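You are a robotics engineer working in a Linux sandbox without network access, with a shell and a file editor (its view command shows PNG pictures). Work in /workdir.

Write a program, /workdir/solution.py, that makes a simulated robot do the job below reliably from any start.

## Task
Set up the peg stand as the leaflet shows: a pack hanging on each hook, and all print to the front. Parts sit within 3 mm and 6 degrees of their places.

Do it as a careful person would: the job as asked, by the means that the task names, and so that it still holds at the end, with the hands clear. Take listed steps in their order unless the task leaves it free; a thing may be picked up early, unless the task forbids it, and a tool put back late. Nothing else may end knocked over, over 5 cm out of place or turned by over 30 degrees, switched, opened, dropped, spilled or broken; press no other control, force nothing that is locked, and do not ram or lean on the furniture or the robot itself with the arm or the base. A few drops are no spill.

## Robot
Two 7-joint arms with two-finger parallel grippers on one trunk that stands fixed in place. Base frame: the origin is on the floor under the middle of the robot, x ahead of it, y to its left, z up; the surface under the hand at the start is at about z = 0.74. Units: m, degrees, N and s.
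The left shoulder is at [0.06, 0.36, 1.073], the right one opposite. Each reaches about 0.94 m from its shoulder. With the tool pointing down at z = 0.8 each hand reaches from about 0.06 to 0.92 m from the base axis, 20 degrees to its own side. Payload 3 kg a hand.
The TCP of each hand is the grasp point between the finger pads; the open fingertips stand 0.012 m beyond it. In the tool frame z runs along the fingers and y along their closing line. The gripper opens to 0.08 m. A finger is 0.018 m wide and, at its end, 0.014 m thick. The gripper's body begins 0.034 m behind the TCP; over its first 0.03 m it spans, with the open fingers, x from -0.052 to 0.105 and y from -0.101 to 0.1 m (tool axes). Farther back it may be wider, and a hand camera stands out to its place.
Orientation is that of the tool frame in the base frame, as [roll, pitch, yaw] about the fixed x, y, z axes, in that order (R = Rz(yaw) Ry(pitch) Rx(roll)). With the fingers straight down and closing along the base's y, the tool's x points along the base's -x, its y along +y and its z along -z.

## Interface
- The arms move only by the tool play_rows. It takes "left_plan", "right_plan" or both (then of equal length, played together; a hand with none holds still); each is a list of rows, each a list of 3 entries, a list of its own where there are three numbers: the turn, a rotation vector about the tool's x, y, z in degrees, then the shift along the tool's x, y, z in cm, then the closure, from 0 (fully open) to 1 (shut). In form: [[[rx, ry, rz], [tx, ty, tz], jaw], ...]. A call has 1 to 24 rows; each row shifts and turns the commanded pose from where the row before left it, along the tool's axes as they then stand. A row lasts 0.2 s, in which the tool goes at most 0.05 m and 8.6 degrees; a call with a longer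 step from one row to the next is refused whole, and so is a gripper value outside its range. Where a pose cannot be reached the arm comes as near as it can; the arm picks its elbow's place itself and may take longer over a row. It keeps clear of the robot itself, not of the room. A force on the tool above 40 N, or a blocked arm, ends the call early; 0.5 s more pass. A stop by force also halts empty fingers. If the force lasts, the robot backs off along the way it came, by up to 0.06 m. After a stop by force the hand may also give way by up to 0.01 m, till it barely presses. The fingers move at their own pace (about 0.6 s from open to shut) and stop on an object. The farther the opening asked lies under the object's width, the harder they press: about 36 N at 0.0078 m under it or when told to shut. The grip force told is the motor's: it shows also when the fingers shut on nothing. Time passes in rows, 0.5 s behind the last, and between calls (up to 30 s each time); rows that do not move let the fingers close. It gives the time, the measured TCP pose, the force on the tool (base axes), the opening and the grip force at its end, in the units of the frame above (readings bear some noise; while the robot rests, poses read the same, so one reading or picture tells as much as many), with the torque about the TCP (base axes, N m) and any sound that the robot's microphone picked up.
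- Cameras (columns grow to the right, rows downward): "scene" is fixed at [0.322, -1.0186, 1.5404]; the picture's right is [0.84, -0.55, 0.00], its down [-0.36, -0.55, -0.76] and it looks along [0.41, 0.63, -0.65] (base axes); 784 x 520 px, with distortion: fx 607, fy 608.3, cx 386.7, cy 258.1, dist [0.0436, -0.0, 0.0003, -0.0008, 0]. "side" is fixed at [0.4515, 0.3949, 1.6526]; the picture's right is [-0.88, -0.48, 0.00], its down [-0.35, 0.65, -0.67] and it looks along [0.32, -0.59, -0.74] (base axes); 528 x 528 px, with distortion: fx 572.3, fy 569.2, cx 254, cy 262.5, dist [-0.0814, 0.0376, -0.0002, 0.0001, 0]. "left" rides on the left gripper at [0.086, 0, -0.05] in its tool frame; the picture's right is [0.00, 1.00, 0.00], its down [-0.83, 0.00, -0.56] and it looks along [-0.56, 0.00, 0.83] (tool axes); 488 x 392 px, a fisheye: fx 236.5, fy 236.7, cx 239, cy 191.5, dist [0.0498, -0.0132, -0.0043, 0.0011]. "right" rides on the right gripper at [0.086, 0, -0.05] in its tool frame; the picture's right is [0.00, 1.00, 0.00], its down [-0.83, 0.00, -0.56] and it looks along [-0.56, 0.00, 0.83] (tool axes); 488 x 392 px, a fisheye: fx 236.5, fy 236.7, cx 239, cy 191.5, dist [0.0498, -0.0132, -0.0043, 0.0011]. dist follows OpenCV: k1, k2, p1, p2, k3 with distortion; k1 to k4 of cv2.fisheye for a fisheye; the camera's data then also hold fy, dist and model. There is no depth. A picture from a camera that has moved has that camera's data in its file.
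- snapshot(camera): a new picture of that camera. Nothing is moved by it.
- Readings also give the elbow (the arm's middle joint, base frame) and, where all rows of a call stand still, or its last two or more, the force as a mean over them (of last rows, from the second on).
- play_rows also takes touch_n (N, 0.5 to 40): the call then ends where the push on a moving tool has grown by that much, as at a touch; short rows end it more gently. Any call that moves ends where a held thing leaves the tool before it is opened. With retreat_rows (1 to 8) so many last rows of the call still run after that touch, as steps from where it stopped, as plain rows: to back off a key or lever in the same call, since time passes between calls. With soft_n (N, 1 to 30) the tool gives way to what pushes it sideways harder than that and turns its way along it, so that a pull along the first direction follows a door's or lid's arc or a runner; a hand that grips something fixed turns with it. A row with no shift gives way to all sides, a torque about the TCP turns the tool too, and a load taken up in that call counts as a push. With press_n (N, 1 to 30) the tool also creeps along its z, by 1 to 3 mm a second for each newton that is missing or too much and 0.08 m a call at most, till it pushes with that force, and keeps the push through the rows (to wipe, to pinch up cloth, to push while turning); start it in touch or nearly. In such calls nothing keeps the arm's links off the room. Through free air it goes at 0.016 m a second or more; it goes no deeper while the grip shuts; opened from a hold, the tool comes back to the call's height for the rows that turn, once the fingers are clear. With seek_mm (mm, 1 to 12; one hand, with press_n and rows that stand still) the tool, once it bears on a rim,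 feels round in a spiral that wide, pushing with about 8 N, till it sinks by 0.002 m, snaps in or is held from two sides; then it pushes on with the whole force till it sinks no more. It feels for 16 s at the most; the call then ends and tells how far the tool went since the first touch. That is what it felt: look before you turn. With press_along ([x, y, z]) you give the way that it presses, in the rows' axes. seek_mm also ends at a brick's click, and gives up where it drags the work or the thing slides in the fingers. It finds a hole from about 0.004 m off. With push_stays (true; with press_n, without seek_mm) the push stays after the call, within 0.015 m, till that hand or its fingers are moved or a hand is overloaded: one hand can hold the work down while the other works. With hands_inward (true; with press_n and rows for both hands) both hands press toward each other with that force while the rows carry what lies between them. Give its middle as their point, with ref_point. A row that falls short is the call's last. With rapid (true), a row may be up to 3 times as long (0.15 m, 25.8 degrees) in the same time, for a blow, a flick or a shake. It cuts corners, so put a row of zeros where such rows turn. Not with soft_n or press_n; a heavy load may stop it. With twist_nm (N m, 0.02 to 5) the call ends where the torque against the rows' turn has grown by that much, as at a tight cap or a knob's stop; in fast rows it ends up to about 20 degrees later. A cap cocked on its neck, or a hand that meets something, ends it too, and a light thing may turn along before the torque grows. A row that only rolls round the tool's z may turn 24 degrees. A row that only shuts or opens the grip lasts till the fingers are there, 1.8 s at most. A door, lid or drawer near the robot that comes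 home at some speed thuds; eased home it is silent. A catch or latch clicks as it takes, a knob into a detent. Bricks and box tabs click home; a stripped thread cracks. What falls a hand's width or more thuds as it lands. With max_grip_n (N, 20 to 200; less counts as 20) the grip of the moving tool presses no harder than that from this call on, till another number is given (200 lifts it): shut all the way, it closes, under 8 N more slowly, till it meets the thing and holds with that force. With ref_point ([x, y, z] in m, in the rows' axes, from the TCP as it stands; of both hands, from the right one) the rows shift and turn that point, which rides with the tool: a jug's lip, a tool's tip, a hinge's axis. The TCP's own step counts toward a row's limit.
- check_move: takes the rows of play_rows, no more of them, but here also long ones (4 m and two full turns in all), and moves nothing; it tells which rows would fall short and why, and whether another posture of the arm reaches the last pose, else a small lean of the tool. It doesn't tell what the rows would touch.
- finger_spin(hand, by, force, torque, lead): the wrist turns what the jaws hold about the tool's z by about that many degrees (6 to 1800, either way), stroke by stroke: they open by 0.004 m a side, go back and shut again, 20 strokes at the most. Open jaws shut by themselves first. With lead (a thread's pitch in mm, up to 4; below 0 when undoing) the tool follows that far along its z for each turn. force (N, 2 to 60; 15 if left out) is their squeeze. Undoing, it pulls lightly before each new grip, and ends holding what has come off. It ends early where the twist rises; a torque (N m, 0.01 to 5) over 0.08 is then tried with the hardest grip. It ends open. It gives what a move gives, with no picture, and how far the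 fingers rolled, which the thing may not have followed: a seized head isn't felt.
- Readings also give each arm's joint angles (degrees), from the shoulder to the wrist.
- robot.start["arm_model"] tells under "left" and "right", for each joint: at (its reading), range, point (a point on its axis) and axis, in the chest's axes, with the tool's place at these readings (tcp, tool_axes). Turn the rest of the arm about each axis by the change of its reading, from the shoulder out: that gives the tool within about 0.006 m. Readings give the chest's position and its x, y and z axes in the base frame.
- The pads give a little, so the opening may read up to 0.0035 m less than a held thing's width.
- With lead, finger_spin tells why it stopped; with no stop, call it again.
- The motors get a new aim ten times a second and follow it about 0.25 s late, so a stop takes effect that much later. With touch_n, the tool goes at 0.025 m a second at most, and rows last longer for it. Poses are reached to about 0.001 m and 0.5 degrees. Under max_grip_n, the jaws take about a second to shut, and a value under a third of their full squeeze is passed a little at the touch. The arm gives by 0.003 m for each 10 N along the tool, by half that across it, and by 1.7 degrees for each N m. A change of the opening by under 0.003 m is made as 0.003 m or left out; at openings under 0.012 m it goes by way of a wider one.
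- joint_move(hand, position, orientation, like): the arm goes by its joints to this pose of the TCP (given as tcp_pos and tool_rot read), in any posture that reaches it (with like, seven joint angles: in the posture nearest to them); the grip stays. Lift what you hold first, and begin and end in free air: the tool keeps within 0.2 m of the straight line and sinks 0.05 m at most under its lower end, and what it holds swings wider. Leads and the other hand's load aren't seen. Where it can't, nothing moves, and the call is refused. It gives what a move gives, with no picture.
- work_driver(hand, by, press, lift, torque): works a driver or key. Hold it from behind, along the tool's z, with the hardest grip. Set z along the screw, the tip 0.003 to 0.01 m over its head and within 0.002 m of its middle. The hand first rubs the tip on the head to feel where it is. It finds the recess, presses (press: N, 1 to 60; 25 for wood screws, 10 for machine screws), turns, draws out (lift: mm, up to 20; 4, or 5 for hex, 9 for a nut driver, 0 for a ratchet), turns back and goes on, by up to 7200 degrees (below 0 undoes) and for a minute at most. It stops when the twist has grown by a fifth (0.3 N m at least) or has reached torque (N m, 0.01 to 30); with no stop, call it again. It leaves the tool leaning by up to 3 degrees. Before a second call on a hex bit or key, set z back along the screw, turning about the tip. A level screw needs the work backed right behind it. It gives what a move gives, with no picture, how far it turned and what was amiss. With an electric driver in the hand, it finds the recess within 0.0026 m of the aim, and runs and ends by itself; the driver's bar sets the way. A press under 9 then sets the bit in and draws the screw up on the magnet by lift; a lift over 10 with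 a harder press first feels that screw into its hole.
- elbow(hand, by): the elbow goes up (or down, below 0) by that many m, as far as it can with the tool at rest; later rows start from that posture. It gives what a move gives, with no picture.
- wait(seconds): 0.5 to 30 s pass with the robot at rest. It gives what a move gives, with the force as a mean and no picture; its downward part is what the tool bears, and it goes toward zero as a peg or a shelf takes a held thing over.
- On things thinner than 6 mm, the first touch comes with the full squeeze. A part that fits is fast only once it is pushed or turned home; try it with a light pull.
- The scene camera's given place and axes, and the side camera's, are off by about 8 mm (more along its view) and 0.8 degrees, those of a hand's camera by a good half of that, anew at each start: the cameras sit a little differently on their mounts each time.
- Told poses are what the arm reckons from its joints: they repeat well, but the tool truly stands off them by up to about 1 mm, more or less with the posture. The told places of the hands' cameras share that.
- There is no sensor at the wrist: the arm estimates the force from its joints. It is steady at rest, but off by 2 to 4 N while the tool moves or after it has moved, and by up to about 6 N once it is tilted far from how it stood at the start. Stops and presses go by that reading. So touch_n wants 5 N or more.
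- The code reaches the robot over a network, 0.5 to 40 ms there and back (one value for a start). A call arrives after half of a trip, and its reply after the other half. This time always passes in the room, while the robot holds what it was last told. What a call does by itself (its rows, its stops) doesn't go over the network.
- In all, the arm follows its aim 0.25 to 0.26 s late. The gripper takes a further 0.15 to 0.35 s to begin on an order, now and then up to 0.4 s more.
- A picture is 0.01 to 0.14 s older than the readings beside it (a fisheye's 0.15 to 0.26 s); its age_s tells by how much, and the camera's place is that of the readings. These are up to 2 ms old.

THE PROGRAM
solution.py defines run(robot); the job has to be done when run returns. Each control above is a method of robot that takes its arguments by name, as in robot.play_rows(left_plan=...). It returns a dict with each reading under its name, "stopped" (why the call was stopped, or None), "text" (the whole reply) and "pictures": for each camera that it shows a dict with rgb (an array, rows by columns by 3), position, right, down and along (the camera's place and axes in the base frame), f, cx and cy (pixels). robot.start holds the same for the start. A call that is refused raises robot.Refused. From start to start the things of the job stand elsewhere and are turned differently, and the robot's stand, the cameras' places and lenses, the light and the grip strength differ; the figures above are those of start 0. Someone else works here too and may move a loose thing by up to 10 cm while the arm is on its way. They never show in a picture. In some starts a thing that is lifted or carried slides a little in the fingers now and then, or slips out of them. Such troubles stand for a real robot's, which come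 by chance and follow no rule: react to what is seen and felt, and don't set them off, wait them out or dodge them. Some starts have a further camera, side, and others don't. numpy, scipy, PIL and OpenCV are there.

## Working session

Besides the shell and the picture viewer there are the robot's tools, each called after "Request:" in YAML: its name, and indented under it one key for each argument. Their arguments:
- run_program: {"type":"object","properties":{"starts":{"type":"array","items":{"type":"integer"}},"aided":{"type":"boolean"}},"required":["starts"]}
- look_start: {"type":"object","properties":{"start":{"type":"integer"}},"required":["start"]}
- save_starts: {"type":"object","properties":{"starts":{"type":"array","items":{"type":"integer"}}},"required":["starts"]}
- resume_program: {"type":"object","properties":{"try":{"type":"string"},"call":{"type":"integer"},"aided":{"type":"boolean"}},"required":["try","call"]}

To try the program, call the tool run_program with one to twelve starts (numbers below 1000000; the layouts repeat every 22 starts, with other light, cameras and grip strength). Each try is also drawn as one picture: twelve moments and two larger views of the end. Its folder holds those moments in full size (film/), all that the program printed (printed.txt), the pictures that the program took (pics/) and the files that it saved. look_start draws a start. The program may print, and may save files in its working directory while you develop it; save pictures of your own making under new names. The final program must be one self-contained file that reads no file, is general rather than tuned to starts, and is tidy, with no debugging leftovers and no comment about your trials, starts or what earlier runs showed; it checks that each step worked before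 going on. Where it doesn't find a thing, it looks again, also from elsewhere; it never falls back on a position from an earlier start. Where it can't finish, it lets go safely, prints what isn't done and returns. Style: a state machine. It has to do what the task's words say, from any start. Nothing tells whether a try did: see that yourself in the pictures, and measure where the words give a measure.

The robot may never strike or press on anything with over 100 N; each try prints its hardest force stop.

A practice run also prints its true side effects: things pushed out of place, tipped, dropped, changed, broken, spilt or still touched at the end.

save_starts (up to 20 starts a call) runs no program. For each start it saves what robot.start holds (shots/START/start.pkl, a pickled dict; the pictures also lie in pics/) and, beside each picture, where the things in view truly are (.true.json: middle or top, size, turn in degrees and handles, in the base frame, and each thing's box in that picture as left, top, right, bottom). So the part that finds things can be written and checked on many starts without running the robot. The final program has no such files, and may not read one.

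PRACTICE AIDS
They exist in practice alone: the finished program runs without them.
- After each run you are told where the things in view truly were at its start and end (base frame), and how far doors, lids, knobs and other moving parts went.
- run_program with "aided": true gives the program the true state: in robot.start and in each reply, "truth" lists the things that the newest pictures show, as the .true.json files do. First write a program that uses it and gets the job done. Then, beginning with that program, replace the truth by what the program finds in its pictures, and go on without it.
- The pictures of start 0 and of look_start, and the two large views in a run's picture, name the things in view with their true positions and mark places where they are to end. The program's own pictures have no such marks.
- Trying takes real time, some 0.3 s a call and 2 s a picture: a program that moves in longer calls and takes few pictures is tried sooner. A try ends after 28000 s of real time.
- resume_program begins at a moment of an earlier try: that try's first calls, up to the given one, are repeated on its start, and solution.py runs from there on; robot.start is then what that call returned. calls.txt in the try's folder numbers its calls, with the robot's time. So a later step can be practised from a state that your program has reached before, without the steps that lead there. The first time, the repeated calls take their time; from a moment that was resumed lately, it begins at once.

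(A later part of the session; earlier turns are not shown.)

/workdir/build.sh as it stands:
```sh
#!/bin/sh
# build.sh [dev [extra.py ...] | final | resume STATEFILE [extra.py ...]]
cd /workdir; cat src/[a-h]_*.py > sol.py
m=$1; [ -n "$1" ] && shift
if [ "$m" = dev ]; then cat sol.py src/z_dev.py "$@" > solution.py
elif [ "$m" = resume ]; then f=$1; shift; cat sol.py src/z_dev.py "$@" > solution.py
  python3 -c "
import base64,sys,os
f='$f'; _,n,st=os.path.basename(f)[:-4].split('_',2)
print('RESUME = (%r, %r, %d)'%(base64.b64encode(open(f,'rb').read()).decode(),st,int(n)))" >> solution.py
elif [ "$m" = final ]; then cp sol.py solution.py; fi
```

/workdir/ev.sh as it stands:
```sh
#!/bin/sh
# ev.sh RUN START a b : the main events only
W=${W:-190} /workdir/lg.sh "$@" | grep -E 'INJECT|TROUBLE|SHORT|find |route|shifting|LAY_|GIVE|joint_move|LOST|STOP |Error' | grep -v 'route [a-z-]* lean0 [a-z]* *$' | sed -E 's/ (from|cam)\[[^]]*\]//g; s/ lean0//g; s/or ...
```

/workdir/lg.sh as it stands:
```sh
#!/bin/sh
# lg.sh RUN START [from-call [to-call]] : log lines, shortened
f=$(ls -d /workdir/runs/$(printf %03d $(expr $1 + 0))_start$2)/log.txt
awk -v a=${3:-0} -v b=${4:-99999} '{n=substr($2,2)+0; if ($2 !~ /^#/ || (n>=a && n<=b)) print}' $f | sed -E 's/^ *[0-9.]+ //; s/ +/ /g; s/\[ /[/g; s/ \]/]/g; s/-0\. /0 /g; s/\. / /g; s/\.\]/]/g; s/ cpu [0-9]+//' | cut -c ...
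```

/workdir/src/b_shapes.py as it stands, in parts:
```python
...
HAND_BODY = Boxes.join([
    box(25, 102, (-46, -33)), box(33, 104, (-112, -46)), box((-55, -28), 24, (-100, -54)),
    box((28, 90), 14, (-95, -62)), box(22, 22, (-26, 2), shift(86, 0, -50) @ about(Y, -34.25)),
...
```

```bash
cd /workdir && cat t_routes.py; (timeout 280 python t_routes.py 41:111 41:122 41:126 41:127 41:114 41:117 41:120 41:129 > tmp/r0.txt 2>&1); sed -i 's/box((-55, -28), 24, (-100, -54))/box((-55, -28), 24, (-100, -48))/' src/b_shapes.py && ./build.sh dev && (timeout 280 python t_routes.py 41:111 41:122 41:126 41:127 41:114 41:117 41:120 41:129 > tmp/r1.txt 2>&1); wc -l tmp/r0.txt tmp/r1.txt; diff tmp/r0.txt tmp/r1.txt | cut -c1-230
```

```text
import sys; sys.path.insert(0,'/workdir')
from tools import *
import time
for key in sys.argv[1:]:
    run,st=map(int,key.split(':')); out=[]; seen=set()
    for f in sorted(glob.glob(rundir(run,st)+'state_*_plan.bin')):
        m,job=lstate(run,st,int(f.split('state_')[1][:4]),'plan'); m.DEV['log']=open('/dev/null','w'); th,slot=job.task
        if th.carrier or (th.name,slot) in seen: continue
        seen.add((th.name,slot)); t=time.time(); r=job.planner.route(th,job.planner.goals(th,slot))
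        def d(s):
            if not s.grasp: return ''
            g=s.grasp; k=abs(g.pose[:3,1]).argmax(); w=-g.pose[:3,2]
            return s.site.kind[:2]+s.arm.side[0].upper()+'xyz'[k]+'%+d'%round(np.degrees([np.arctan2(w[1],w[2]),np.arctan2(w[0],w[2]),np.arctan2(w[1],-w[0])][k]))+('@%d'%(g.pose[1,3]*1e3) if th.name=='header' else '')
        out.append(th.name[0]+':'+('>'.join(d(s) for s in r[:-1]) if r else 'NONE')+('(%.0fs)'%(time.time()-t) if time.time()-t>6 else ''))
    print(key,job.scene.frame.pose[:2,3].round(2).tolist(),*out,flush=True)
   8 tmp/r0.txt
   8 tmp/r1.txt
  16 total
1,5c1,5
< 41:111 [0.8, -0.15] h:orRx-10 h:orRx-30 h:orRx-40 r:orRy-15 b:orRy-22 y:orRy-7 h:orLx+42@50>haRx-12@-70
< 41:122 [0.85, -0.25] h:orRx+0 h:orRx-30 h:orRx-40 r:orRy-15 b:orRy-15 y:orRy-15 h:orLx+12@126>haRx-42@0
< 41:126 [0.8, -0.15] h:orRx-10 h:orRx-30 h:orRx-40 r:orRy-15 b:orRy-7 y:orRy-15 h:orLx+42@50>haRx-12@-70
< 41:127 [0.85, -0.2] h:orRx-10 h:orRx-30 h:orRy-50 r:orRy-15 b:orRy-15 y:orRy-15 h:orLx+12@126>haRx-42@0
< 41:114 [0.8, -0.3] h:orRx+20 h:orRx-30 h:orRx-30 r:orRy-15 b:orRy-15 y:orRy-7 h:orRx-22@-50
---
> 41:111 [0.8, -0.15] h:orRx-10 h:orRx-30 h:orRx-40 r:orRy-15 b:orRy-22 y:orRy-7 h:orLx+32@50>haRx-22@-70
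> 41:122 [0.85, -0.25] h:orRx+0 h:orRx-30 h:orRx-40 r:orRy-15 b:orRy-15 y:orRy-15 h:orLx+12@126>haRx-32@-25
> 41:126 [0.8, -0.15] h:orRx-10 h:orRx-30 h:orRx-40 r:orRy-15 b:orRy-7 y:orRy-15 h:orLx+32@50>haRx-22@-70
> 41:127 [0.85, -0.2] h:orRx-10 h:orRx-30 h:orRy-50 r:orRy-15 b:orRy-15 y:orRy-15 h:orLx+12@126>haRx-32@-25
> 41:114 [0.8, -0.3] h:orRx+20 h:orRx+10 h:orRx-30 r:orRy-15 b:orRy-15 y:orRy-7 h:orRx-22@-50
```

```bash
cd /workdir && cp sol.py bak/final_c.py && ./build.sh dev src/x_inject.py && tail -3 solution.py | cut -c1-100
```

```text
def _at_plan(job):
    if STOP_AFTER and STOP_AFTER(job): log('STOPPED FOR PRACTICE'); raise SystemError('stop')
DEV['at_plan'] = _at_plan
```

Request:
run_program:
  starts: [144,149,133,148,136,140]
  aided: true

```text
start 144: the program ran to its end; ended at 1008 s after 641 calls; force stops 0; side effects: none; picture: runs/042_start144/film.png
truly, at the start (base frame, m): display hook middle [0.73, 0.115, 0.785], turned -90.0 degrees; pack of hair pins middle [0.791, -0.532, 0.793], turned 144.0 degrees; display hook middle [0.73, 0.05, 0.785], turned -90.0 degrees; pack of hair ties middle [0.608, -0.57, 0.793], turned 163.0 degrees; display hook middle [0.73, -0.015, 0.785], turned -90.0 degrees; pack of hair clips middle [0.667, -0.464, 0.793], turned 28.0 degrees; header board middle [0.895, 0.08, 0.781], turned -90.0 degrees; peg stand frame middle [0.81, -0.25, 0.848], turned -90.0 degrees
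truly, at the end (base frame, m): display hook middle [0.82, -0.249, 0.899], turned -90.0 degrees; pack of hair pins middle [0.815, -0.165, 0.839], turned -90.0 degrees; display hook middle [0.82, -0.166, 0.899], turned -90.0 degrees; pack of hair ties middle [0.815, -0.249, 0.839], turned -90.0 degrees; display hook middle [0.82, -0.335, 0.899], turned -90.0 degrees; pack of hair clips middle [0.815, -0.334, 0.839], turned -90.0 degrees; header board middle [0.849, -0.25, 0.975], turned -90.0 degrees
PUT: the hook slipped out of the fingers
PUT: the hook slipped out of the fingers
PUT: the hook slipped out of the fingers
The stand is set up.

start 149: the program ran to its end; ended at 1216 s after 765 calls; force stops 0; side effects: none; picture: runs/042_start149/film.png
truly, at the start (base frame, m): display hook middle [0.73, 0.165, 0.785], turned -90.0 degrees; pack of hair pins middle [0.632, -0.421, 0.793], turned -75.0 degrees; display hook middle [0.73, 0.1, 0.785], turned -90.0 degrees; pack of hair ties middle [0.684, -0.517, 0.793], turned 31.0 degrees; display hook middle [0.73, 0.035, 0.785], turned -90.0 degrees; pack of hair clips middle [0.709, -0.43, 0.793], turned -101.0 degrees; header board middle [0.895, 0.13, 0.781], turned -90.0 degrees; peg stand frame middle [0.81, -0.2, 0.848], turned -90.0 degrees
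truly, at the end (base frame, m): display hook middle [0.82, -0.199, 0.899], turned -90.0 degrees; pack of hair pins middle [0.816, -0.115, 0.839], turned -90.0 degrees; display hook middle [0.82, -0.114, 0.899], turned -90.0 degrees; pack of hair ties middle [0.815, -0.2, 0.839], turned -90.0 degrees; display hook middle [0.82, -0.285, 0.899], turned -90.0 degrees; pack of hair clips middle [0.815, -0.285, 0.839], turned -90.0 degrees; header board middle [0.85, -0.2, 0.975], turned -90.0 degrees
PUT: the hook slipped out of the fingers
PUT: the hook slipped out of the fingers
PUT: the hook slipped out of the fingers
PUT: the hook slipped out of the fingers
PICK: the hook is not where it was
HAND_OVER: the header slipped out of the fingers
HAND_OVER: the header slipped out of the fingers
The stand is set up.

start 133: the program ran to its end; ended at 276 s after 165 calls; force stops 0; side effects: none; picture: runs/042_start133/film.png
truly, at the start (base frame, m): display hook middle [0.68, 0.215, 0.785], turned -90.0 degrees; pack of hair pins middle [0.662, -0.374, 0.793], turned 126.0 degrees; display hook middle [0.68, 0.15, 0.785], turned -90.0 degrees; pack of hair ties middle [0.639, -0.136, 0.793], turned -110.0 degrees; display hook middle [0.68, 0.085, 0.785], turned -90.0 degrees; pack of hair clips middle [0.812, -0.442, 0.793], turned 36.0 degrees; header board middle [0.845, 0.18, 0.781], turned -90.0 degrees; peg stand frame middle [0.76, -0.15, 0.848], turned -90.0 degrees
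truly, at the end (base frame, m): display hook middle [0.68, 0.215, 0.785], turned -90.0 degrees; pack of hair pins middle [0.662, -0.374, 0.793], turned 126.0 degrees; display hook middle [0.776, -0.14, 0.791], turned -102.0 degrees; pack of hair ties middle [0.639, -0.136, 0.793], turned -110.0 degrees; display hook middle [0.77, -0.235, 0.9], turned -91.0 degrees; pack of hair clips middle [0.812, -0.442, 0.793], turned 36.0 degrees; header board middle [0.845, 0.18, 0.781], turned -90.0 degrees
PUT: the hook slipped out of the fingers
PUT: the hook slipped out of the fingers
PLAN: there is no way to put the hook in its place
PLAN: there is no way to put the hook in its place
Not in place: hook, hook, red pack, blue pack, yellow pack, header

start 148: the program ran to its end; ended at 928 s after 591 calls; force stops 0; side effects: none; picture: runs/042_start148/film.png
truly, at the start (base frame, m): display hook middle [0.68, 0.215, 0.785], turned -90.0 degrees; pack of hair pins middle [0.726, -0.608, 0.793], turned -96.0 degrees; display hook middle [0.68, 0.15, 0.785], turned -90.0 degrees; pack of hair ties middle [0.711, -0.36, 0.793], turned 169.0 degrees; display hook middle [0.68, 0.085, 0.785], turned -90.0 degrees; pack of hair clips middle [0.657, -0.617, 0.793], turned 57.0 degrees; header board middle [0.845, 0.18, 0.781], turned -90.0 degrees; peg stand frame middle [0.76, -0.15, 0.848], turned -90.0 degrees
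truly, at the end (base frame, m): display hook middle [0.77, -0.15, 0.899], turned -90.0 degrees; pack of hair pins middle [0.765, -0.065, 0.839], turned -90.0 degrees; display hook middle [0.77, -0.066, 0.899], turned -90.0 degrees; pack of hair ties middle [0.765, -0.15, 0.839], turned -90.0 degrees; display hook middle [0.77, -0.235, 0.899], turned -90.0 degrees; pack of hair clips middle [0.766, -0.235, 0.839], turned -90.0 degrees; header board middle [0.8, -0.15, 0.975], turned -90.0 degrees
PUT: the hook slipped out of the fingers
PUT: the hook slipped out of the fingers
PUT: the hook slipped out of the fingers
The stand is set up.

start 136: the program ran to its end; ended at 429 s after 226 calls; force stops 0; side effects: none; picture: runs/042_start136/film.png
truly, at the start (base frame, m): display hook middle [0.68, 0.065, 0.785], turned -90.0 degrees; pack of hair pins middle [0.669, -0.555, 0.793], turned 117.0 degrees; display hook middle [0.68, 0.0, 0.785], turned -90.0 degrees; pack of hair ties middle [0.807, -0.551, 0.793], turned 17.0 degrees; display hook middle [0.68, -0.065, 0.785], turned -90.0 degrees; pack of hair clips middle [0.637, -0.329, 0.793], turned -2.0 degrees; header board middle [0.845, 0.03, 0.781], turned -90.0 degrees; peg stand frame middle [0.76, -0.3, 0.848], turned -90.0 degrees
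truly, at the end (base frame, m): display hook middle [0.772, -0.32, 0.791], turned -147.0 degrees; pack of hair pins middle [0.669, -0.555, 0.793], turned 117.0 degrees; display hook middle [0.611, 0.207, 0.75], turned -125.0 degrees; pack of hair ties middle [0.807, -0.551, 0.793], turned 17.0 degrees; display hook middle [0.77, -0.385, 0.9], turned -90.0 degrees; pack of hair clips middle [0.637, -0.329, 0.793], turned -2.0 degrees; header board middle [0.845, 0.03, 0.781], turned -90.0 degrees
PUT: the hook slipped out of the fingers
PUT: the hook slipped out of the fingers
PICK: something has been moved
PICK: something has been moved
PICK: something has been moved
PUT: the left arm was stopped: stopped in row 1 (right hand): the held thing left the tool; the commanded pose is now the measured one
RECOVER: the hook slipped out of the fingers
PLAN: there is no way to put the hook in its place
PLAN: there is no way to put the hook in its place
Not in place: hook, hook, red pack, blue pack, yellow pack, header

start 140: the program ran to its end; ended at 767 s after 452 calls; force stops 0; side effects: ps hook2 on the floor; picture: runs/042_start140/film.png
truly, at the start (base frame, m): display hook middle [0.68, 0.215, 0.785], turned -90.0 degrees; pack of hair pins middle [0.804, -0.52, 0.793], turned -131.0 degrees; display hook middle [0.68, 0.15, 0.785], turned -90.0 degrees; pack of hair ties middle [0.616, -0.091, 0.793], turned -146.0 degrees; display hook middle [0.68, 0.085, 0.785], turned -90.0 degrees; pack of hair clips middle [0.881, -0.31, 0.793], turned 105.0 degrees; header board middle [0.845, 0.18, 0.781], turned -90.0 degrees; peg stand frame middle [0.76, -0.15, 0.848], turned -90.0 degrees
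truly, at the end (base frame, m): display hook middle [0.77, -0.149, 0.9], turned -90.0 degrees; pack of hair pins middle [0.804, -0.52, 0.793], turned -131.0 degrees; display hook middle [0.77, -0.235, 0.899], turned -90.0 degrees; pack of hair ties middle [0.616, -0.091, 0.793], turned -146.0 degrees; display hook middle [0.421, 0.034, 0.01], turned -44.0 degrees; pack of hair clips middle [0.881, -0.31, 0.793], turned 105.0 degrees; header board middle [0.845, 0.18, 0.781], turned -90.0 degrees
PUT: the hook slipped out of the fingers
PUT: the hook slipped out of the fingers
Not in place: hook, red pack, blue pack, yellow pack, header
```

```bash
cd /workdir && ./ev.sh 042 133 27 | cut -c1-200; echo; ./ev.sh 042 136 27 | cut -c1-220; ls runs/042_start133/film runs/042_start133/pics | tail -22
```

```text
#55 INJECT hook z [-2 -85 203]
#59 LOST hook (0.797 -0.234 0.943)[-0.1 -0.2 -0.1]
#59 TROUBLE the hook slipped out of the fingers
#70 find hook [16, 17, 18] [0.89, 0.73, 0.69] DIM (0.796 -0.234 0.923)[0 -7.3 -1] ERR [-0.2 1 0.9] yaw -1.0 tilt 7.3/6
#76 find hook [16, 17, 18, 19, 20] [1.12, 0.66, 0.64] DIM (0.796 -0.234 0.923)[0.3 -6.8 -0] ERR [-0.4 0.4 1.2] yaw -0.0 tilt 6.8/6
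#76 route o R x[0 -4 21] | bar R 
#121 route o R x[0 -6 22] | bar R 
#139 INJECT hook x [-56 0 212]
#141 STOP R F [0.4, 3.4, 1.7] ['heard: thud']
#143 LOST hook (0.743 -0.149 0.952)[0.4 -0.1 0.3]
#143 TROUBLE the hook slipped out of the fingers
#152 find hook [37, 38, 39] [1.68, 1.68, 1.67] (0.780 -0.141 0.760)[47.5 89.9 35.9] ERR [-0.5 -0.6 -0.5] yaw 47.9 tilt 89.9/90
#152 route NONE
#152 shifting None
#152 TROUBLE there is no way to put the hook in its place
#158 route NONE
#158 shifting None
#158 TROUBLE there is no way to put the hook in its place
#164 route NONE
#164 shifting None
#164 GIVE_UP ('hook', 1)

#54 INJECT hook z [-2 -85 202]
#58 LOST hook (0.797 -0.385 0.942)[0 -0.2 -0.3]
#58 TROUBLE the hook slipped out of the fingers
#70 find hook [16, 17, 18] [0.58, 0.5, 0.5] None 
#80 find hook [19, 20, 21] [0.9, 0.73, 0.62] DIM (0.799 -0.384 0.906)[-0.3 -1.2 -1.4] ERR [-0.7 1.1 0.3] yaw -1.4 tilt 1.3/1
#87 find hook [19, 20, 21, 22, 23] [1.18, 0.24, 0.09] DIM (0.800 -0.384 0.905)[-0.2 -0.5 0.4] ERR [0.2 0.3 0.4] yaw 0.4 tilt 0.5/1
#87 route o R x[0 -7 20] | bar R 
#103 INJECT hook x [-55 0 213]
#105 STOP R F [0.2, 0.7, 0.1] ['heard: thud']
#107 LOST hook (0.743 -0.299 0.952)[1.6 0.1 -1.3]
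#107 TROUBLE the hook slipped out of the fingers
#117 find hook [27, 28, 29] [1.8, 1.75, 0.8] (0.751 -0.249 0.763)[-90.1 0 3.7] ERR [1 -0.6 -1] yaw -80.3 tilt 90.1/90
#117 route NONE
#117 shifting ('right', '(0.754 -0.249 0.776)[-180 15 -165]', 'w 40', 'z[3 -14 1]')
#121 LOST yellow pack (0.637 -0.329 0.739)[0 0.2 87.2]
#121 TROUBLE something has been moved
#128 find yellow pack [31, 32] [1.71, 1.7, 1.69] (0.637 -0.328 0.739)[-0.1 0.2 87.3] ERR [0.6 0.4 -0.1] yaw -0.7 tilt 0.2/0
#128 route NONE
#128 shifting ('right', '(0.754 -0.248 0.769)[180 15 -165]', 'w 40', 'z[4 -6 1]')
#132 LOST yellow pack (0.637 -0.328 0.739)[-0.1 0.2 87.3]
#132 TROUBLE something has been moved
#139 find yellow pack [34, 35] [1.76, 1.75, 1.75] (0.637 -0.329 0.740)[-0.2 0.2 87.3] ERR [0.3 0.1 0.1] yaw -0.7 tilt 0.3/0
#139 route NONE
#139 shifting ('right', '(0.754 -0.248 0.770)[-180 15 -165]', 'w 40', 'z[3 -6 1]')
#143 LOST yellow pack (0.637 -0.329 0.740)[-0.2 0.2 87.3]
#143 TROUBLE something has been moved
#150 find yellow pack [37, 38] [1.75, 1.74, 1.74] (0.637 -0.329 0.740)[-0.2 0.3 87.4] ERR [0 0.3 0.2] yaw -0.6 tilt 0.3/0
#150 route NONE
#150 shifting ('right', '(0.754 -0.249 0.777)[-180 15 -165]', 'w 40', 'z[3 -14 0]')
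#165 LAY_ASIDE ('hook', 1)
#169 LOST hook (0.627 0.237 0.750)[-89.7 -0.4 48.8]
#180 find hook [42, 43, 44] [1.5] (0.626 0.233 0.750)[-90.1 0.2 52] ERR [0.5 -0.4 0.6] yaw 87.0 tilt 90.1/90
#180 route o R x[0 2 22] | bar R 
#200 STOP L  1 (right hand): the held thing L the tool F [-1.6, 2.6, -1.3] ['heard: thud']
#200 TROUBLE the L arm was stopped:  1 (right hand): the held thing L the tool
#202 LOST hook (0.800 -0.299 0.994)[0 -0.1 -0.1]
#202 TROUBLE the hook slipped out of the fingers
#203 SHORT R (0.734 -0.245 0.988)[-180 10 140] [-0.1 -0.9 42.5 -0.1 -0.1 0.1] q [6 22 6 96 -12 56 58] other (0.426 0.313 1.098)[-179.9 0.9 179.2] []
#212 find hook [48, 49, 50] [1.78, 1.78, 1.77] (0.774 -0.324 0.760)[118 89.8 60.7] ERR [-0.8 -0.3 -0.8] yaw 117.7 tilt 90.1/90
#212 route NONE
#212 shifting None
#212 TROUBLE there is no way to put the hook in its place
#219 route NONE
#219 shifting None
#219 TROUBLE there is no way to put the hook in its place
#225 route NONE
#225 shifting None
#225 GIVE_UP ('hook', 1)
142_left.json
142_left.png
149_right.json
149_right.png
153_right.json
153_right.png
157_right.json
157_right.png
170_right.json
170_right.png
173_right.json
173_right.png
177_right.json
177_right.png
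180_right.json
180_right.png
184_right.json
184_right.png
187_right.json
187_right.png
190_right.json
190_right.png
```

View /workdir/runs/042_start133/film.png

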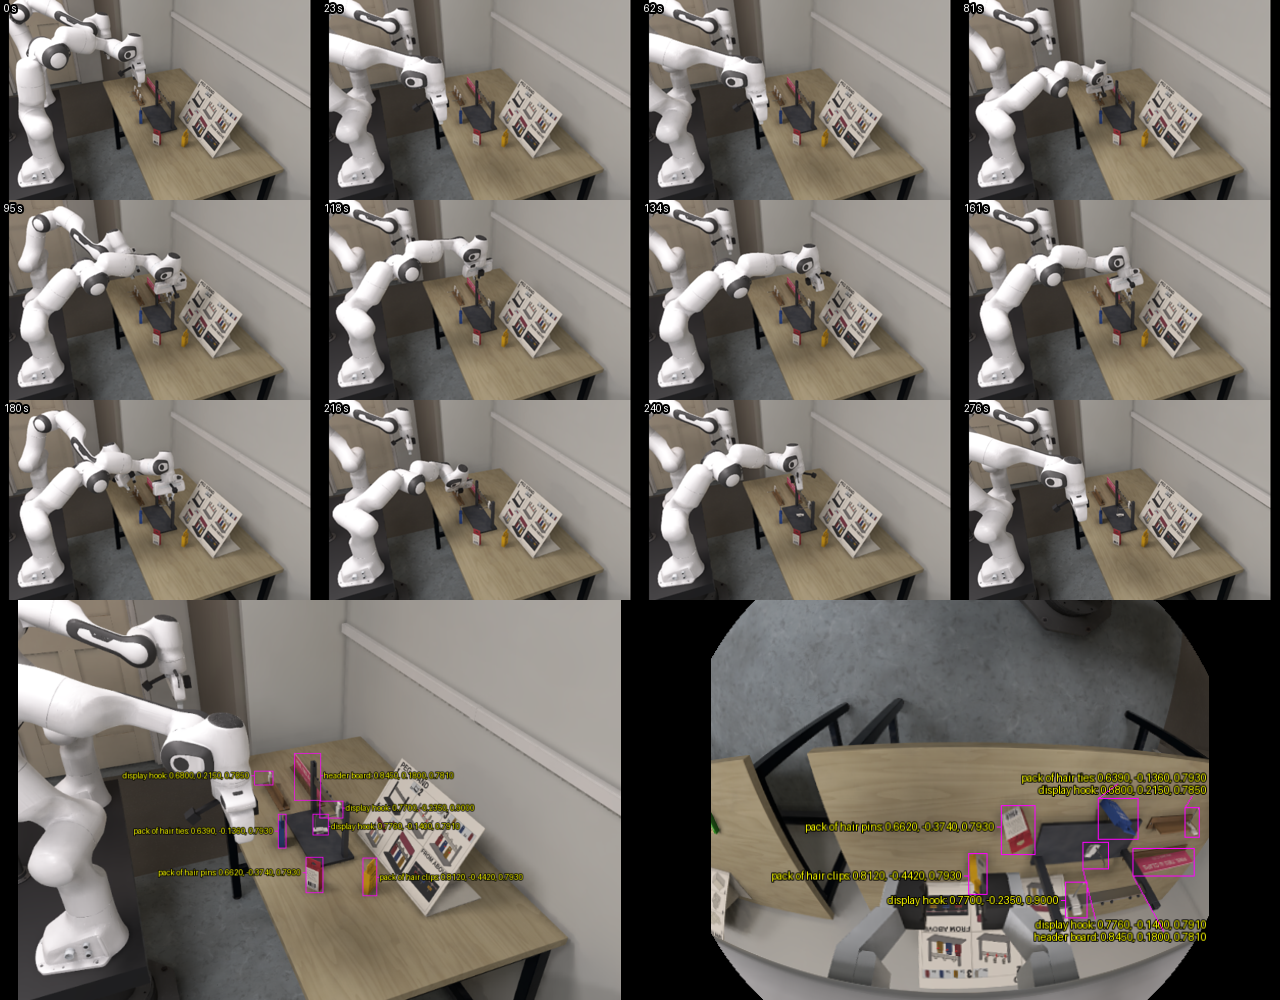

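```bash
cd /workdir && ./ev.sh 042 140 27 | cut -c1-200 | head -24; echo; ./ev.sh 042 149 560 | cut -c1-220; W=200 ./lg.sh 042 136 117 122
```

```text
#28 find frame [1, 2, 3, 4, 5] [1.82, 1.82, 1.82] (0.801 -0.147 0.739)[0 -0.1 -0] ERR [0.9 2.8 -0.5] yaw -0.0 tilt 0.1/0
#28 find leaflet [1, 2, 3, 4, 5, 6, 7, 8] [1.34, 1.34, 1.34] (0.982 -0.470 0.740)[-0.1 -0.3 4.1] 
#28 find full holder [1, 2, 3, 4, 5, 6, 7, 8] [1.04, 1.04, 1.04] (0.845 0.180 0.739)[0 -0.2 -0.1] 
#28 find rack [1, 2, 3, 4, 5, 6, 7, 8] [0.96, 0.96, 0.95] (0.709 0.150 0.739)[0.2 -0.1 179.8] 
#28 find red pack [1, 2, 3, 4, 5, 6, 7, 8] [1.62, 1.62, 1.62] (0.803 -0.519 0.740)[-0.1 0 -40.6] ERR [-0.2 0.6 0.2] yaw 0.4 tilt 0.1/0
#28 find blue pack [1, 2, 3, 4, 5, 6, 7, 8] [1.81, 1.8, 1.8] (0.616 -0.090 0.740)[-0.1 0.1 -55.8] ERR [0.2 0.2 0.3] yaw 0.2 tilt 0.1/0
#28 find yellow pack [1, 2, 3, 4, 5, 6, 7, 8] [1.53, 1.53, 1.52] (0.880 -0.309 0.740)[0.1 -0.1 -165.5] ERR [-0.6 0.4 0.2] yaw -0.5 tilt 0.1/0
#28 find hook [1, 2, 3, 4, 5, 6, 7, 8] [1.47, 1.44, 1.42] (0.710 0.150 0.790)[0 -0.1 0] ERR [0.1 0.1 -0] yaw 0.0 tilt 0.1/1
#28 find hook [1, 2, 3, 4, 5, 6, 7, 8] [1.43, 1.42, 1.41] (0.710 0.085 0.789)[0 -0.4 0.9] ERR [0.2 -0.2 -0.4] yaw 0.9 tilt 0.4/1
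#28 find hook [1, 2, 3, 4, 5, 6, 7, 8] [1.42, 1.4, 1.16] (0.710 0.215 0.790)[0 -0.2 0.2] ERR [0.3 0.2 0] yaw 0.2 tilt 0.2/1
#28 route o R x[0 7 20] | bar R 
#58 INJECT hook z [-2 -85 203]
#60 STOP R F [0.7, 0.8, 0.9] ['heard: thud, thud, thud']
#62 LOST hook (0.796 -0.234 0.943)[0.1 0.3 0]
#62 TROUBLE the hook slipped out of the fingers
#73 find hook [16, 17, 18] [0.76, 0.72, 0.72] DIM (0.874 -0.225 0.903)[-149.4 -17.3 -22.2] ERR [166.1 -366.4 113.4] yaw -22.2 tilt 145.2/1
#79 find hook [16, 17, 18, 19, 20] [] None 
#88 find hook [21, 22, 23] [0.69, 0.69, 0.67] None 
#88 route o R x[0 4 21] | bar R 
#133 route o R x[0 -9 22] | bar R 
#152 INJECT hook x [-56 1 211]
#154 STOP R F [-0.6, 1.3, 0.1] ['heard: thud']
#156 LOST hook (0.743 -0.149 0.951)[-0.4 -0.2 0.7]
#156 TROUBLE the hook slipped out of the fingers

#586 route o lean13 L x[0 126 64] | HO (0.675 0.030 0.825)[0 0 0] R x[0 -25 66] | posts R 
#604 route HO (0.675 0.030 0.825)[0 0 0] R x[0 -25 66] | posts R 
#605 STOP L  12 (left hand): the held thing L the tool F [-0.7, -0.3, 1.1] []
#606 LOST header (0.675 0.098 0.824)[-0.2 -3 -1.3]
#606 TROUBLE the header slipped out of the fingers
#616 find header [154, 155, 156] [1.96, 1.96, 1.89] (0.736 0.133 0.745)[179.7 -89 172.6] ERR [0.6 -0.4 -0.1] yaw -179.4 tilt 91.0/95
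#616 route o L z[11 105 35] | HO (0.675 0.054 0.835)[0 -45 90] R x[0 25 66] | posts R 
#631 route HO (0.675 0.054 0.835)[0 -45 90] R x[0 25 66] | posts R 
#632 STOP L  5 (left hand): the held thing L the tool F [0.1, -0.2, 0.4] []
#633 LOST header (0.740 0.098 0.817)[-57.6 -78.5 71.4]
#633 TROUBLE the header slipped out of the fingers
#643 find header [160, 161, 162] [1.91, 1.91, 1.9] (0.742 0.100 0.745)[-148.6 -89.2 155.2] ERR [2 0.2 -1.4] yaw 148.2 tilt 90.7/94
#643 route o L z[12 -105 35] | HO (0.675 0.054 0.835)[0 -45 90] R x[0 50 66] | posts R 
#658 route HO (0.675 0.054 0.835)[0 -45 90] R x[0 50 66] | posts R 
#117 find hook [27, 28, 29] [1.8, 1.75, 0.8] (0.7516 -0.2497 0.7630)[-90.1 0 3.7] ERR [1 -0.6 -1] yaw -80.3 tilt 90.1/90
#117 CHOOSE ('hook', 1)
#117 PLAN ('hook', 1)
#117 route NONE
#117 dragging None
#117 shifting ('right', '(0.7545 -0.2490 0.7768)[-180 15 -165]', 'w 40', 'z[3 -14 1] from[-25 -97 -5] cam[-9 3 -2]')
#117 PICK ('hook', 1)
#121 follow hook [30] True [1.51, 1.51] moved [2.1 1.7 -0.7 0.2 -0.3 -0.1] ERR [3.1 1.1 -1.8] yaw -80.4 tilt 89.9/90
#121 follow yellow pack [30] False [-0.04, 0.15] moved [0 0 0 0 0 0] ERR [0.6 0.1 -0.1] yaw -0.8 tilt 0.2/0
#121 LOST yellow pack (0.6376 -0.3291 0.7399)[0 0.2 87.2]
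#121 TROUBLE something has been moved
#121 RECOVER ('hook', 1)
```

```bash
cd /workdir && cat src/e_scene.py | sed -n 1,275p
```

```text
# ---------------------------------------------------------------- the room as it is known

STILL = spread_of(8, 0.6, 0.3, 6)
FREE = spread_of(4, 4, 5, 5)
SURE = spread_of(2, 0.6, 0.15, 0.7)
ASTRAY = spread_of(45, 0, 0, 10)
CONVINCING, PLAIN = 0.6, 1.2
OVER_FRAME = box((-110, 30), 150, (BASE_TOP, 280))
UNDER_BAR = box((-80, 25), 128, (0, 110))

Fit = namedtuple("Fit", "merit pose edges_met", defaults=[0])


class Scene:
    """All things, where they are, and where they are to go."""

    def __init__(self):
        self.table = None
        self.frame, self.leaflet = Thing("frame", FRAME), Thing("leaflet", LEAFLET)
        self.header, self.holder, self.rack = Thing("header", HEADER), Thing("holder", HOLDER), Thing("rack", RACK)
        self.hooks = [Thing("hook", HOOK) for _ in range(3)]
        self.packs = [Thing(f"{colour} pack", PACKS[colour]) for colour in ("red", "blue", "yellow")]
        self.things = [self.frame, self.leaflet, self.holder, self.rack, self.header] + self.packs + self.hooks
        self.parts = self.hooks + self.packs + [self.header]

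    def known(self, *but):
        return [thing for thing in self.things if thing.pose is not None and thing not in but]

    def obstacles(self, *but):
        """The table, whatever may stand beside it, and the known things."""
        corners = self.table.layers(np.zeros(1))[0][[0, -1], [0, -1]] / MM
        (near, right, top), (far, left, _) = corners
        room = [box((near, far), (right, left), (0, top)), box((0, far), (left + 120, left + 500), (0, 2000))]
        return Boxes.join(room + [thing.solid for thing in self.known(*but)])

    def hook_place(self, slot):
        """Slots count from the left."""
        return self.frame.pose @ shift(0, (1 - slot) * HOOK_PITCH, BAR_TOP)

    def pack_place(self, slot):
        """A pack hangs square to its prong, which sags a little."""
        hook = self.hook_in(slot)
        side = (inverse(self.frame.pose) @ hook.pose)[1, 3] / MM if hook else (1 - slot) * HOOK_PITCH
        middle = shift(-PACK_AHEAD, side, BAR_TOP - PRONG_DROP - 0.6 - HANG_HEIGHT + PACK_HEIGHT / 2)
        return self.frame.pose @ middle @ about(Y, -PRONG_SAG) @ shift(0, 0, -PACK_HEIGHT / 2)

    def header_place(self):
        return self.frame.pose @ shift(0, 0, SLOT_FLOOR)

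    def rack_places(self, pitches):
        seats = [self.rack.pose @ shift(0, k * RACK_PITCH, RACK_TOP) for k in pitches]
        return [seat @ about(Z, yaw) for seat in seats for yaw in (0, 180)]

    def hook_in(self, slot):
        return next((hook for hook in self.hooks if is_placed(hook, self.hook_place(slot))), None)

    def is_over_frame(self, thing):
        return thing in self.parts and OVER_FRAME.at(self.frame.pose).contain(thing.middle[None])[0]

    def hanging_slot(self, thing):
        """The slot on whose prong a pack is threaded, if any."""
        if thing in self.packs:
            for slot in range(3):
                x, y, z = (inverse(self.hook_place(slot)) @ thing.pose @ shift(0, 0, HOLE_MIDDLE))[:3, 3] / MM
                if -PRONG_REACH - 2 < x < 0 and abs(y) < 10 and abs(z + PRONG_DROP) < 12:
                    return slot
        return None

    def measure(self, priors, views, reach=4, calibrate=False):
        """Fit things to pictures. The frame may have been moved, and what it bears goes along with it."""
        frame, before = self.frame, self.frame.pose
        borne = [thing for thing in self.known(*priors) if self.is_over_frame(thing) and not thing.carrier]
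        if frame in priors:
            frame.pose = self.settled(frame)
        met = fit_edges(priors, views, self.known(), reach, calibrate)
        if met.get(frame, 1) < 0.4:
            self.follow(frame, views, ASTRAY)
        for thing in borne:
            thing.pose = frame.pose @ inverse(before) @ thing.pose
        return met

    def settled(self, thing):
        """The thing's pose put right on what it rests on; None if it is far from any rest."""
        rests = [moved(rest, Z * TABLE_Z) for rest in thing.shape.rests]
        if thing in self.parts:
            if self.is_over_frame(thing):
                rests = [moved(rest, Z * BASE_TOP * MM) for rest in rests]
            if thing not in self.packs:
                rests.append(pose(place=Z * (TABLE_Z + (HOLDER_FLOOR if thing is self.header else RACK_TOP) * MM)))
        rests = np.array(rests)
        tilts = swing(rests[:, 2, :3] @ thing.pose[:3, :3].T, Z)
        level = nudged(thing.pose, np.hstack([0 * tilts, tilts]), thing.middle)
        drops = rests[:, 2, 3] - level[:, 2, 3]
        misfit = np.hypot(length(tilts) / (15 * DEG), drops / (9 * MM)) + 9 * (rests[:, 2, :3] @ thing.pose[2, :3] < 0)
        best = misfit.argmin()
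        return moved(level[best], Z * drops[best]) if misfit[best] < 1 or thing not in self.parts else None

    def print_lead(self, thing):
        """By what share of its pixels a flip has to fit better. A hand or the frame hides and mimics a pack's label."""
        return 0.01 if thing is self.header else 0.6 if thing.carrier or self.is_over_frame(thing) else 0.05

    def _polish(self, thing, evidence, start, reach, expected):
        """The edge fit from a start, with its merit; one that rests properly is preferred to a free one."""
        thing.pose = start
        if thing.carrier:
            variants = [(thing.carrier.clamped(start), thing.carrier.slack(), 0.3)]
        else:
            variants = [(self.settled(thing), STILL, 0.15)] + [(start, FREE, 0)] * (thing in self.parts)
        results = []
        for thing.pose, freedom, bonus in variants:
            if thing.pose is not None:
                met = fit_edges({thing: freedom}, evidence.views, self.known(), reach)[thing]
                found = thing.pose if thing.carrier else evidence.facing(thing.pose, expected, self.print_lead(thing))
                is_sunk = freedom is FREE and thing.solid.lowest() < TABLE_Z - 2.5 * MM
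                results.append(Fit(met + evidence.support(found) + bonus - 0.3 * is_sunk, found, met))
        return max(results, key=lambda fit: fit.merit)

    def follow(self, thing, views, spread, searches=1):
        """Measure a thing that is about where it was; tell whether it is really there."""
        evidence, before = Evidence(thing.shape, views, self.known(thing), self.table), thing.pose
        options = 4 if thing in self.parts else 8, before
        best = self._polish(thing, evidence, before, *options)
        if thing is self.header:
            spread = block_diag(np.eye(3) - np.outer(before[:3, 1], before[:3, 1]), np.eye(3)) @ spread
        if best.edges_met < 0.8:
            fits = [self._polish(thing, evidence, start, *options)
                    for start in evidence.climb(np.array([before] * searches), spread, tries=60)]
            better = [fit for fit in fits if fit.merit > 1.12 * best.merit + 0.02
                      and (not thing.carrier or thing.carrier.may_hold(fit.pose))]
            best = max(better, key=lambda fit: fit.merit, default=best)
        offset = evidence.header_offset(best.pose) if thing is self.header else 0
        if abs(offset) > 3:
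            best = self._polish(thing, evidence, best.pose @ shift(0, offset, 0), *options)
        is_there = best.merit > CONVINCING or best.edges_met > 0.7
        thing.pose = best.pose if is_there else before
        return is_there

    def track(self, thing, views, base=None):
        """Measure how a thing sits in the hand, and tell whether it is there. A slide has to show plainly to count."""
        evidence, arm, before = Evidence(thing.shape, views, self.known(thing), self.table), thing.carrier, thing.pose
        firm = arm.slack(down=0, pivot=1)

        def firm_fit(reach):
            met = fit_edges({thing: firm}, views, self.known(), reach)[thing]
            return Fit(met + evidence.support(thing.pose), thing.pose, met)

        unslid, thing.pose = firm_fit(4), before
        is_there = self.follow(thing, views, arm.slack())
        if not is_there or firm_fit(2).edges_met < 0.5:
            is_there = self.follow(thing, views, arm.slack(down=7, aside=7, pivot=12), searches=10)
        if not is_there:
            return False
        if not is_near(thing, before, 4, 4):
            self.follow(thing, views, 2 * arm.slack())
        has_risen = thing.pose[2, 3] > unslid.pose[2, 3] + MM
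        if firm_fit(2).merit < unslid.merit + 0.06 + 0.09 * has_risen:
            thing.pose = unslid.pose
        if base:
            self.measure({thing: firm, base: SURE}, views, 2)
        arm.hold_as(evidence.facing(thing.pose, before, self.print_lead(thing)))
        return True

    def drop_missing(self, views):
        """Forget the places of loose things that are no longer there; tell whether there were any."""
        missing = [thing for thing in self.known(self.frame, self.holder, self.rack) if not thing.carrier
                   and self.is_missing(thing, views) and not self.follow(thing, views, STILL)]
        for thing in missing:
            thing.lose()
        return bool(missing)

    def update(self, views):
        """Search the pictures for all things that are not known, or no longer where they were."""
        self.drop_missing(views)
        for thing in self.things:
            if thing is self.holder and thing.pose is None:
                self.find_full_holder(views)
            if thing.pose is None:
                self.find(thing, views)

    def find_full_holder(self, views):
        """The header and its holder hide much of each other, so they are first looked for as one."""
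        both = Thing("full holder", FULL_HOLDER)
        if self.header.pose is None and self.find(both, views):
            self.holder.pose, self.header.pose = both.pose, both.pose @ shift(0, 0, HOLDER_FLOOR)

    def is_in_sight(self, thing, views):
        """Whether some picture shows a good part of the thing."""
        seen, whole = (np.array([Evidence(thing.shape, [view], others).weigh(thing.pose[None])[1][0] for view in views])
                       for others in (self.known(thing), []))
        return (seen > np.maximum(0.3 * whole, 300)).any()

    def is_missing(self, thing, views):
        """Whether the thing's place is well in sight and plainly doesn't show it."""
        (score,), (seen,) = Evidence(thing.shape, views, self.known(thing)).weigh(thing.pose[None])
        return seen > 250 and score < -0.5 * seen

    def likely_poses(self, thing):
        """Seats in which the thing may be, apart from standing or lying somewhere."""
        seats = [] if thing.last_pose is None else [thing.last_pose]
        if thing in self.hooks and self.rack.pose is not None:
            seats += self.rack_places(np.linspace(-1.3, 1.3, 27))
        if thing is self.header and self.holder.pose is not None:
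            seats.append(self.holder.pose @ shift(0, 0, HOLDER_FLOOR))
        if self.frame.pose is not None:
            if thing in self.hooks:
                seats += [self.frame.pose @ shift(0, y, BAR_TOP + z)
                          for y in np.arange(-119, 120, 8.5) for z in (0, 8, 17)]
            if thing in self.packs:
                seats += [self.pack_place(slot) @ shift(x, 0, 0) for slot in range(3) for x in (-15, 0, 15)]
            if thing is self.header:
                seats.append(self.header_place())
        return np.array(seats).reshape(-1, 4, 4)

    def find(self, thing, views):
        """Search the pictures for a thing in any pose; tell whether it was found."""
        shape, others = thing.shape, self.known(thing)
        evidence = Evidence(shape, views, others, self.table, doubt=0.05)
        tumbles = len(shape.rests) > 1
        bands = [([0.008, 0.025, 0.045], 4), ([0.07, 0.11, 0.16], 1)] if tumbles else [([0.005, shape.middle[2]], 3)]
        places = np.concatenate([evidence.peaks(self.table.layers(heights), count) for heights, count in bands])
        floors = (TABLE_Z, TABLE_Z + BASE_TOP * MM) if tumbles else (TABLE_Z,)
        guesses = [resting_poses(shape, places, floors), self.likely_poses(thing)]
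        reach = shape.radius / MM / 5
        best = self._refine(thing, evidence, np.concatenate(guesses),
                            spread_of(reach, 2, 4, 8) if tumbles else spread_of(reach, 0, 0, 8))
        if tumbles and best.merit < 1.2 and len(places):
            turns = pose(Rotation.random(1200, random_state=1).as_matrix())
            tumbled = self._refine(thing, evidence, centred(shape, turns, places), spread_of(reach, reach, 10, 10))
            best = max(best, tumbled, key=lambda fit: fit.merit)
        thing.pose = best.pose if best.merit > CONVINCING else None
        thing.is_dim = thing.pose is not None and thing in self.parts and best.merit < PLAIN
        return thing.pose is not None or self.is_still_seated(thing, views)

    def is_still_seated(self, thing, views):
        """A hook on the bar hardly stands out from the leaflet, but its edges tell whether it is where it was."""
        if thing in self.hooks and thing.last_pose is not None:
            vacant = [self.hook_place(slot) for slot in range(3) if not self.hook_in(slot)]
            thing.pose = thing.last_pose
            if any(is_placed(thing, place) for place in vacant) and self.follow(thing, views, STILL):
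                return True
            thing.pose = None
        return False

    def _refine(self, thing, evidence, guesses, spread):
        """The best fit that comes of some guesses and neither floats nor lies inside something else."""
        others, results = self.obstacles(thing), [Fit(0, None)]

        def gaps(poses):
            return abs(thing.shape.solid.at(poses).clearance(others))

        if thing in self.parts and len(guesses):
            guesses = guesses[gaps(guesses) < 12 * MM]
        if len(guesses):
            count = 32 if thing in self.hooks else 10
            climbed = evidence.climb(evidence.best(guesses, count), spread, stride=2)
            scores = evidence.weigh(climbed)[0]
            for candidate, score in zip(climbed[:count * 2 // 5], scores):
                if score > max(0.5 * scores.max(), 70):
                    expected = candidate if thing.last_pose is None else thing.last_pose
                    fit = self._polish(thing, evidence, candidate, 3 if thing in self.parts else 8, expected)
                    if thing not in self.parts or gaps(fit.pose)[0] < 4.5 * MM:
                        results.append(Fit(fit.merit * (score / scores.max() * min(score / 900, 1)) ** 0.3, fit.pose))
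        return max(results, key=lambda fit: fit.merit)


def is_near(thing, place, millimetres, degrees):
    return (thing.pose is not None and angle_between(thing.pose, place) < degrees
            and length(thing.middle - transform(place, thing.shape.middle[None])[0]) < millimetres * MM)


def is_placed(thing, place):
    """Whether a thing sits free at a place, as closely as the task asks."""
    return is_near(thing, place, 3, 6) and not thing.carrier
```

```bash
cd /workdir && sed -n 1,60p tools.py | cut -c1-220; cat t_fall4.py | cut -c1-240
```

```text
import os; os.environ["OMP_NUM_THREADS"]=os.environ["OPENBLAS_NUM_THREADS"]="1"
import pickle, json, numpy as np, cv2, glob, os
def start(n): return pickle.load(open(f'/workdir/shots/{n}/start.pkl','rb'))
def truth(n):
    th={}
    out=[]
    for f in sorted(glob.glob(f'/workdir/shots/{n}/pics/*.true.json')):
        for t in json.load(open(f))['things']:
            k=(t['name'],tuple(t['centre']))
            if k not in th: th[k]=t
    return sorted(th.values(),key=lambda t:(t['name'],t['centre'][1]))
def save(name,rgb): cv2.imwrite(f'/workdir/tmp/{name}.png',np.ascontiguousarray(rgb[...,::-1]) if rgb.ndim==3 else rgb)
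def grid(ims,cols):
    h=max(i.shape[0] for i in ims); w=max(i.shape[1] for i in ims)
    rows=(len(ims)+cols-1)//cols
    o=np.zeros((rows*h,cols*w,3),np.uint8)
    for k,i in enumerate(ims):
        if i.ndim==2: i=np.dstack([i]*3)
        o[k//cols*h:k//cols*h+i.shape[0],k%cols*w:k%cols*w+i.shape[1]]=i
    return o
import sys; sys.path.insert(0,'/workdir/src')
from x_base import Cam, rv, Rz, Ry, Rx, tool
def shot(run,name,st='*'): return pickle.load(open(sorted(glob.glob(f'/workdir/runs/{run:03d}_start{st}/'))[0]+name+'.pkl','rb'))
def virt(c,target,span,size=600,up=(0,0,1)):
    """pinhole view from camera c towards target covering span metres at the target"""
    d=np.array(target)-c.p; D=np.linalg.norm(d); z=d/D
    x=np.cross(z,up); x/=np.linalg.norm(x); y=np.cross(z,x)
    f=size*D/span
    v=Cam(dict(position=c.p,right=x,down=y,along=z,f=f,cx=size/2-.5,cy=size/2-.5))
    uu,vv=np.meshgrid(np.arange(size),np.arange(size))
    m=c.proj(c.p+v.ray(np.dstack([uu,vv]))).astype(np.float32)
    v.rgb=cv2.remap(c.rgb,m[...,0],m[...,1],cv2.INTER_CUBIC)
    return v
def gam(im,g=0.7): return (255*(im/255.)**g).astype(np.uint8)
def draw_boxes(im,v,B,col=(0,255,0)):
    import itertools
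    for T,h in zip(*B):
        for a in range(3):
            for u,w in itertools.product((-1,1),repeat=2):
                p=np.zeros((8,3)); p[:,a]=np.linspace(-1,1,8); p[:,(a+1)%3]=u; p[:,(a+2)%3]=w
                P=(p*h)@T[:3,:3].T+T[:3,3]
                if not v.fish and ((P-v.p)@v.R[:,2]).min()<0.01: continue
                cv2.polylines(im,[(np.clip(v.proj(P),-3000,3000)*16).astype(np.int32)],False,col,1,cv2.LINE_AA,4)
    return im
PACKCOL={'pack of hair pins':'red','pack of hair ties':'blue','pack of hair clips':'yellow'}
def true_things(tr):
    import sol as S
    out=[]
    for t in tr:
        n=t['name']; T=S.moved(S.about(S.Z,t['yaw']+90),np.array(t['centre']))
        if n=='peg stand frame': out.append(('frame',S.FRAME,T@S.shift(40,0,-108)))
        elif n=='display hook': out.append(('hook',S.HOOK,T@S.shift(30,0,5)))
        elif n=='header board': out+= [('header',S.HEADER,T@S.shift(0,0,-35))]
        elif n=='leaflet': out.append(('leaflet',S.LEAFLET,T@S.shift(-96.5,0,-133)))
        elif n in PACKCOL: out.append((PACKCOL[n],S.PACKS[PACKCOL[n]],T@S.shift(0,0,-53)))
    return out
def all_truth(run,st,names):
    th={}
    for v in names:
        for t in shot(run,v,st)['truth']: th[(t['name'],tuple(t['centre']))]=t
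"""t_fall3.py kind seed n : things in random rests on the table/base; route, else shift + lay aside + route"""
import sys; sys.path.insert(0,'/workdir')
from tools import *
import time
kind=sys.argv[1]; rng=np.random.default_rng(int(sys.argv[2])); N=int(sys.argv[3]); C={}
def jobfor(run,st,slot):
    if (run,st,slot) not in C:
        for f in sorted(glob.glob(rundir(run,st)+'state_*_plan.bin')):
            S,job=lstate(run,st,int(f.split('state_')[1][:4]),'plan')
            if kind in job.task.thing.name and job.task.slot==slot and not job.task.thing.carrier: break
        C[run,st,slot]=S,job
    return C[run,st,slot]
n={}; MODE=sys.argv[4]
def desc(r): return '-'.join(s.site.kind[:4]+s.arm.side[0] for s in r)
for k in range(N):
    run,st=[(16,'1'),(16,'2'),(17,'12'),(17,'9')][rng.integers(4)]; slot=None if kind=='header' else int(rng.integers(3))
    S,job=jobfor(run,st,slot); S.DEV['job']=job; S.DEV['log']=open('/dev/null','w'); th=job.task.thing; sc=job.scene; pl=job.planner
    for arm in job.skills.arms: arm.pose=S.PARKED[arm.side]; arm.joints=arm.kinematics.solve(arm.pose[None])[0][0]; arm.held=None
    th.carrier=None; F=sc.frame.pose[:3,3]
    while True:
        ri=rng.integers(len(th.shape.rests)); p=F+[rng.uniform(-.24,-.04),rng.uniform(-.15,.42),0]
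        P=S.about(S.Z,rng.uniform(0,360))@th.shape.rests[ri]; mid=S.transform(P,th.shape.middle[None])[0]
        ok=False
        for z in (S.TABLE_Z+.0003,S.TABLE_Z+.0125):
            th.pose=S.moved(P,np.r_[p[:2]-mid[:2],z]); g=th.solid.clearance(S.Boxes.join(t.solid for t in sc.known(th)))[0]
            if g>0 and (z<S.TABLE_Z+.005 or g<.002 and sc.is_over_frame(th)): ok=True; break
        if ok and sc.table.margin(th.middle)>.02 and not (kind=='hook' and ri==0): break

    t=time.time(); txt='%d %s:%s slot %s rest %d rel %s'%(k,run,st,slot,ri,((th.middle-F)*1e3).round()[:2]); res=''
    for rounds in range(4):
        r=pl.route(th,pl.goals(*job.task),rounds>=2)
        if r: res+='route'; txt+=' '+desc(r); break
        d=pl.shifting(th)
        if not d: res+='NONE'; break
        d=d[0]; arm=d.arm; arm.grasp=d.grasp; arm.width=d.grasp.width; th.pose=d.site.way[-1]; arm.pose=th.pose@d.grasp.pose; arm.hold(th)
        L=pl.lay_downs(arm); arm.held=th.carrier=None; arm.pose=S.PARKED[arm.side]; arm.width=.08
        if not L: res+='NOLAY'; break
        th.pose=S.moved(L[0].way[0],-.002*S.Z); th.pose=sc.settled(th) if sc.settled(th) is not None else th.pose; res+='shift-'; txt+=' shift%s w%.0f->%s'%(arm.side[0],d.grasp.width*1e3,th.middle[:2].round(2))
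    n[res]=n.get(res,0)+1; print(txt,res,'%.0fs'%(time.time()-t),flush=True)
print(n)
```

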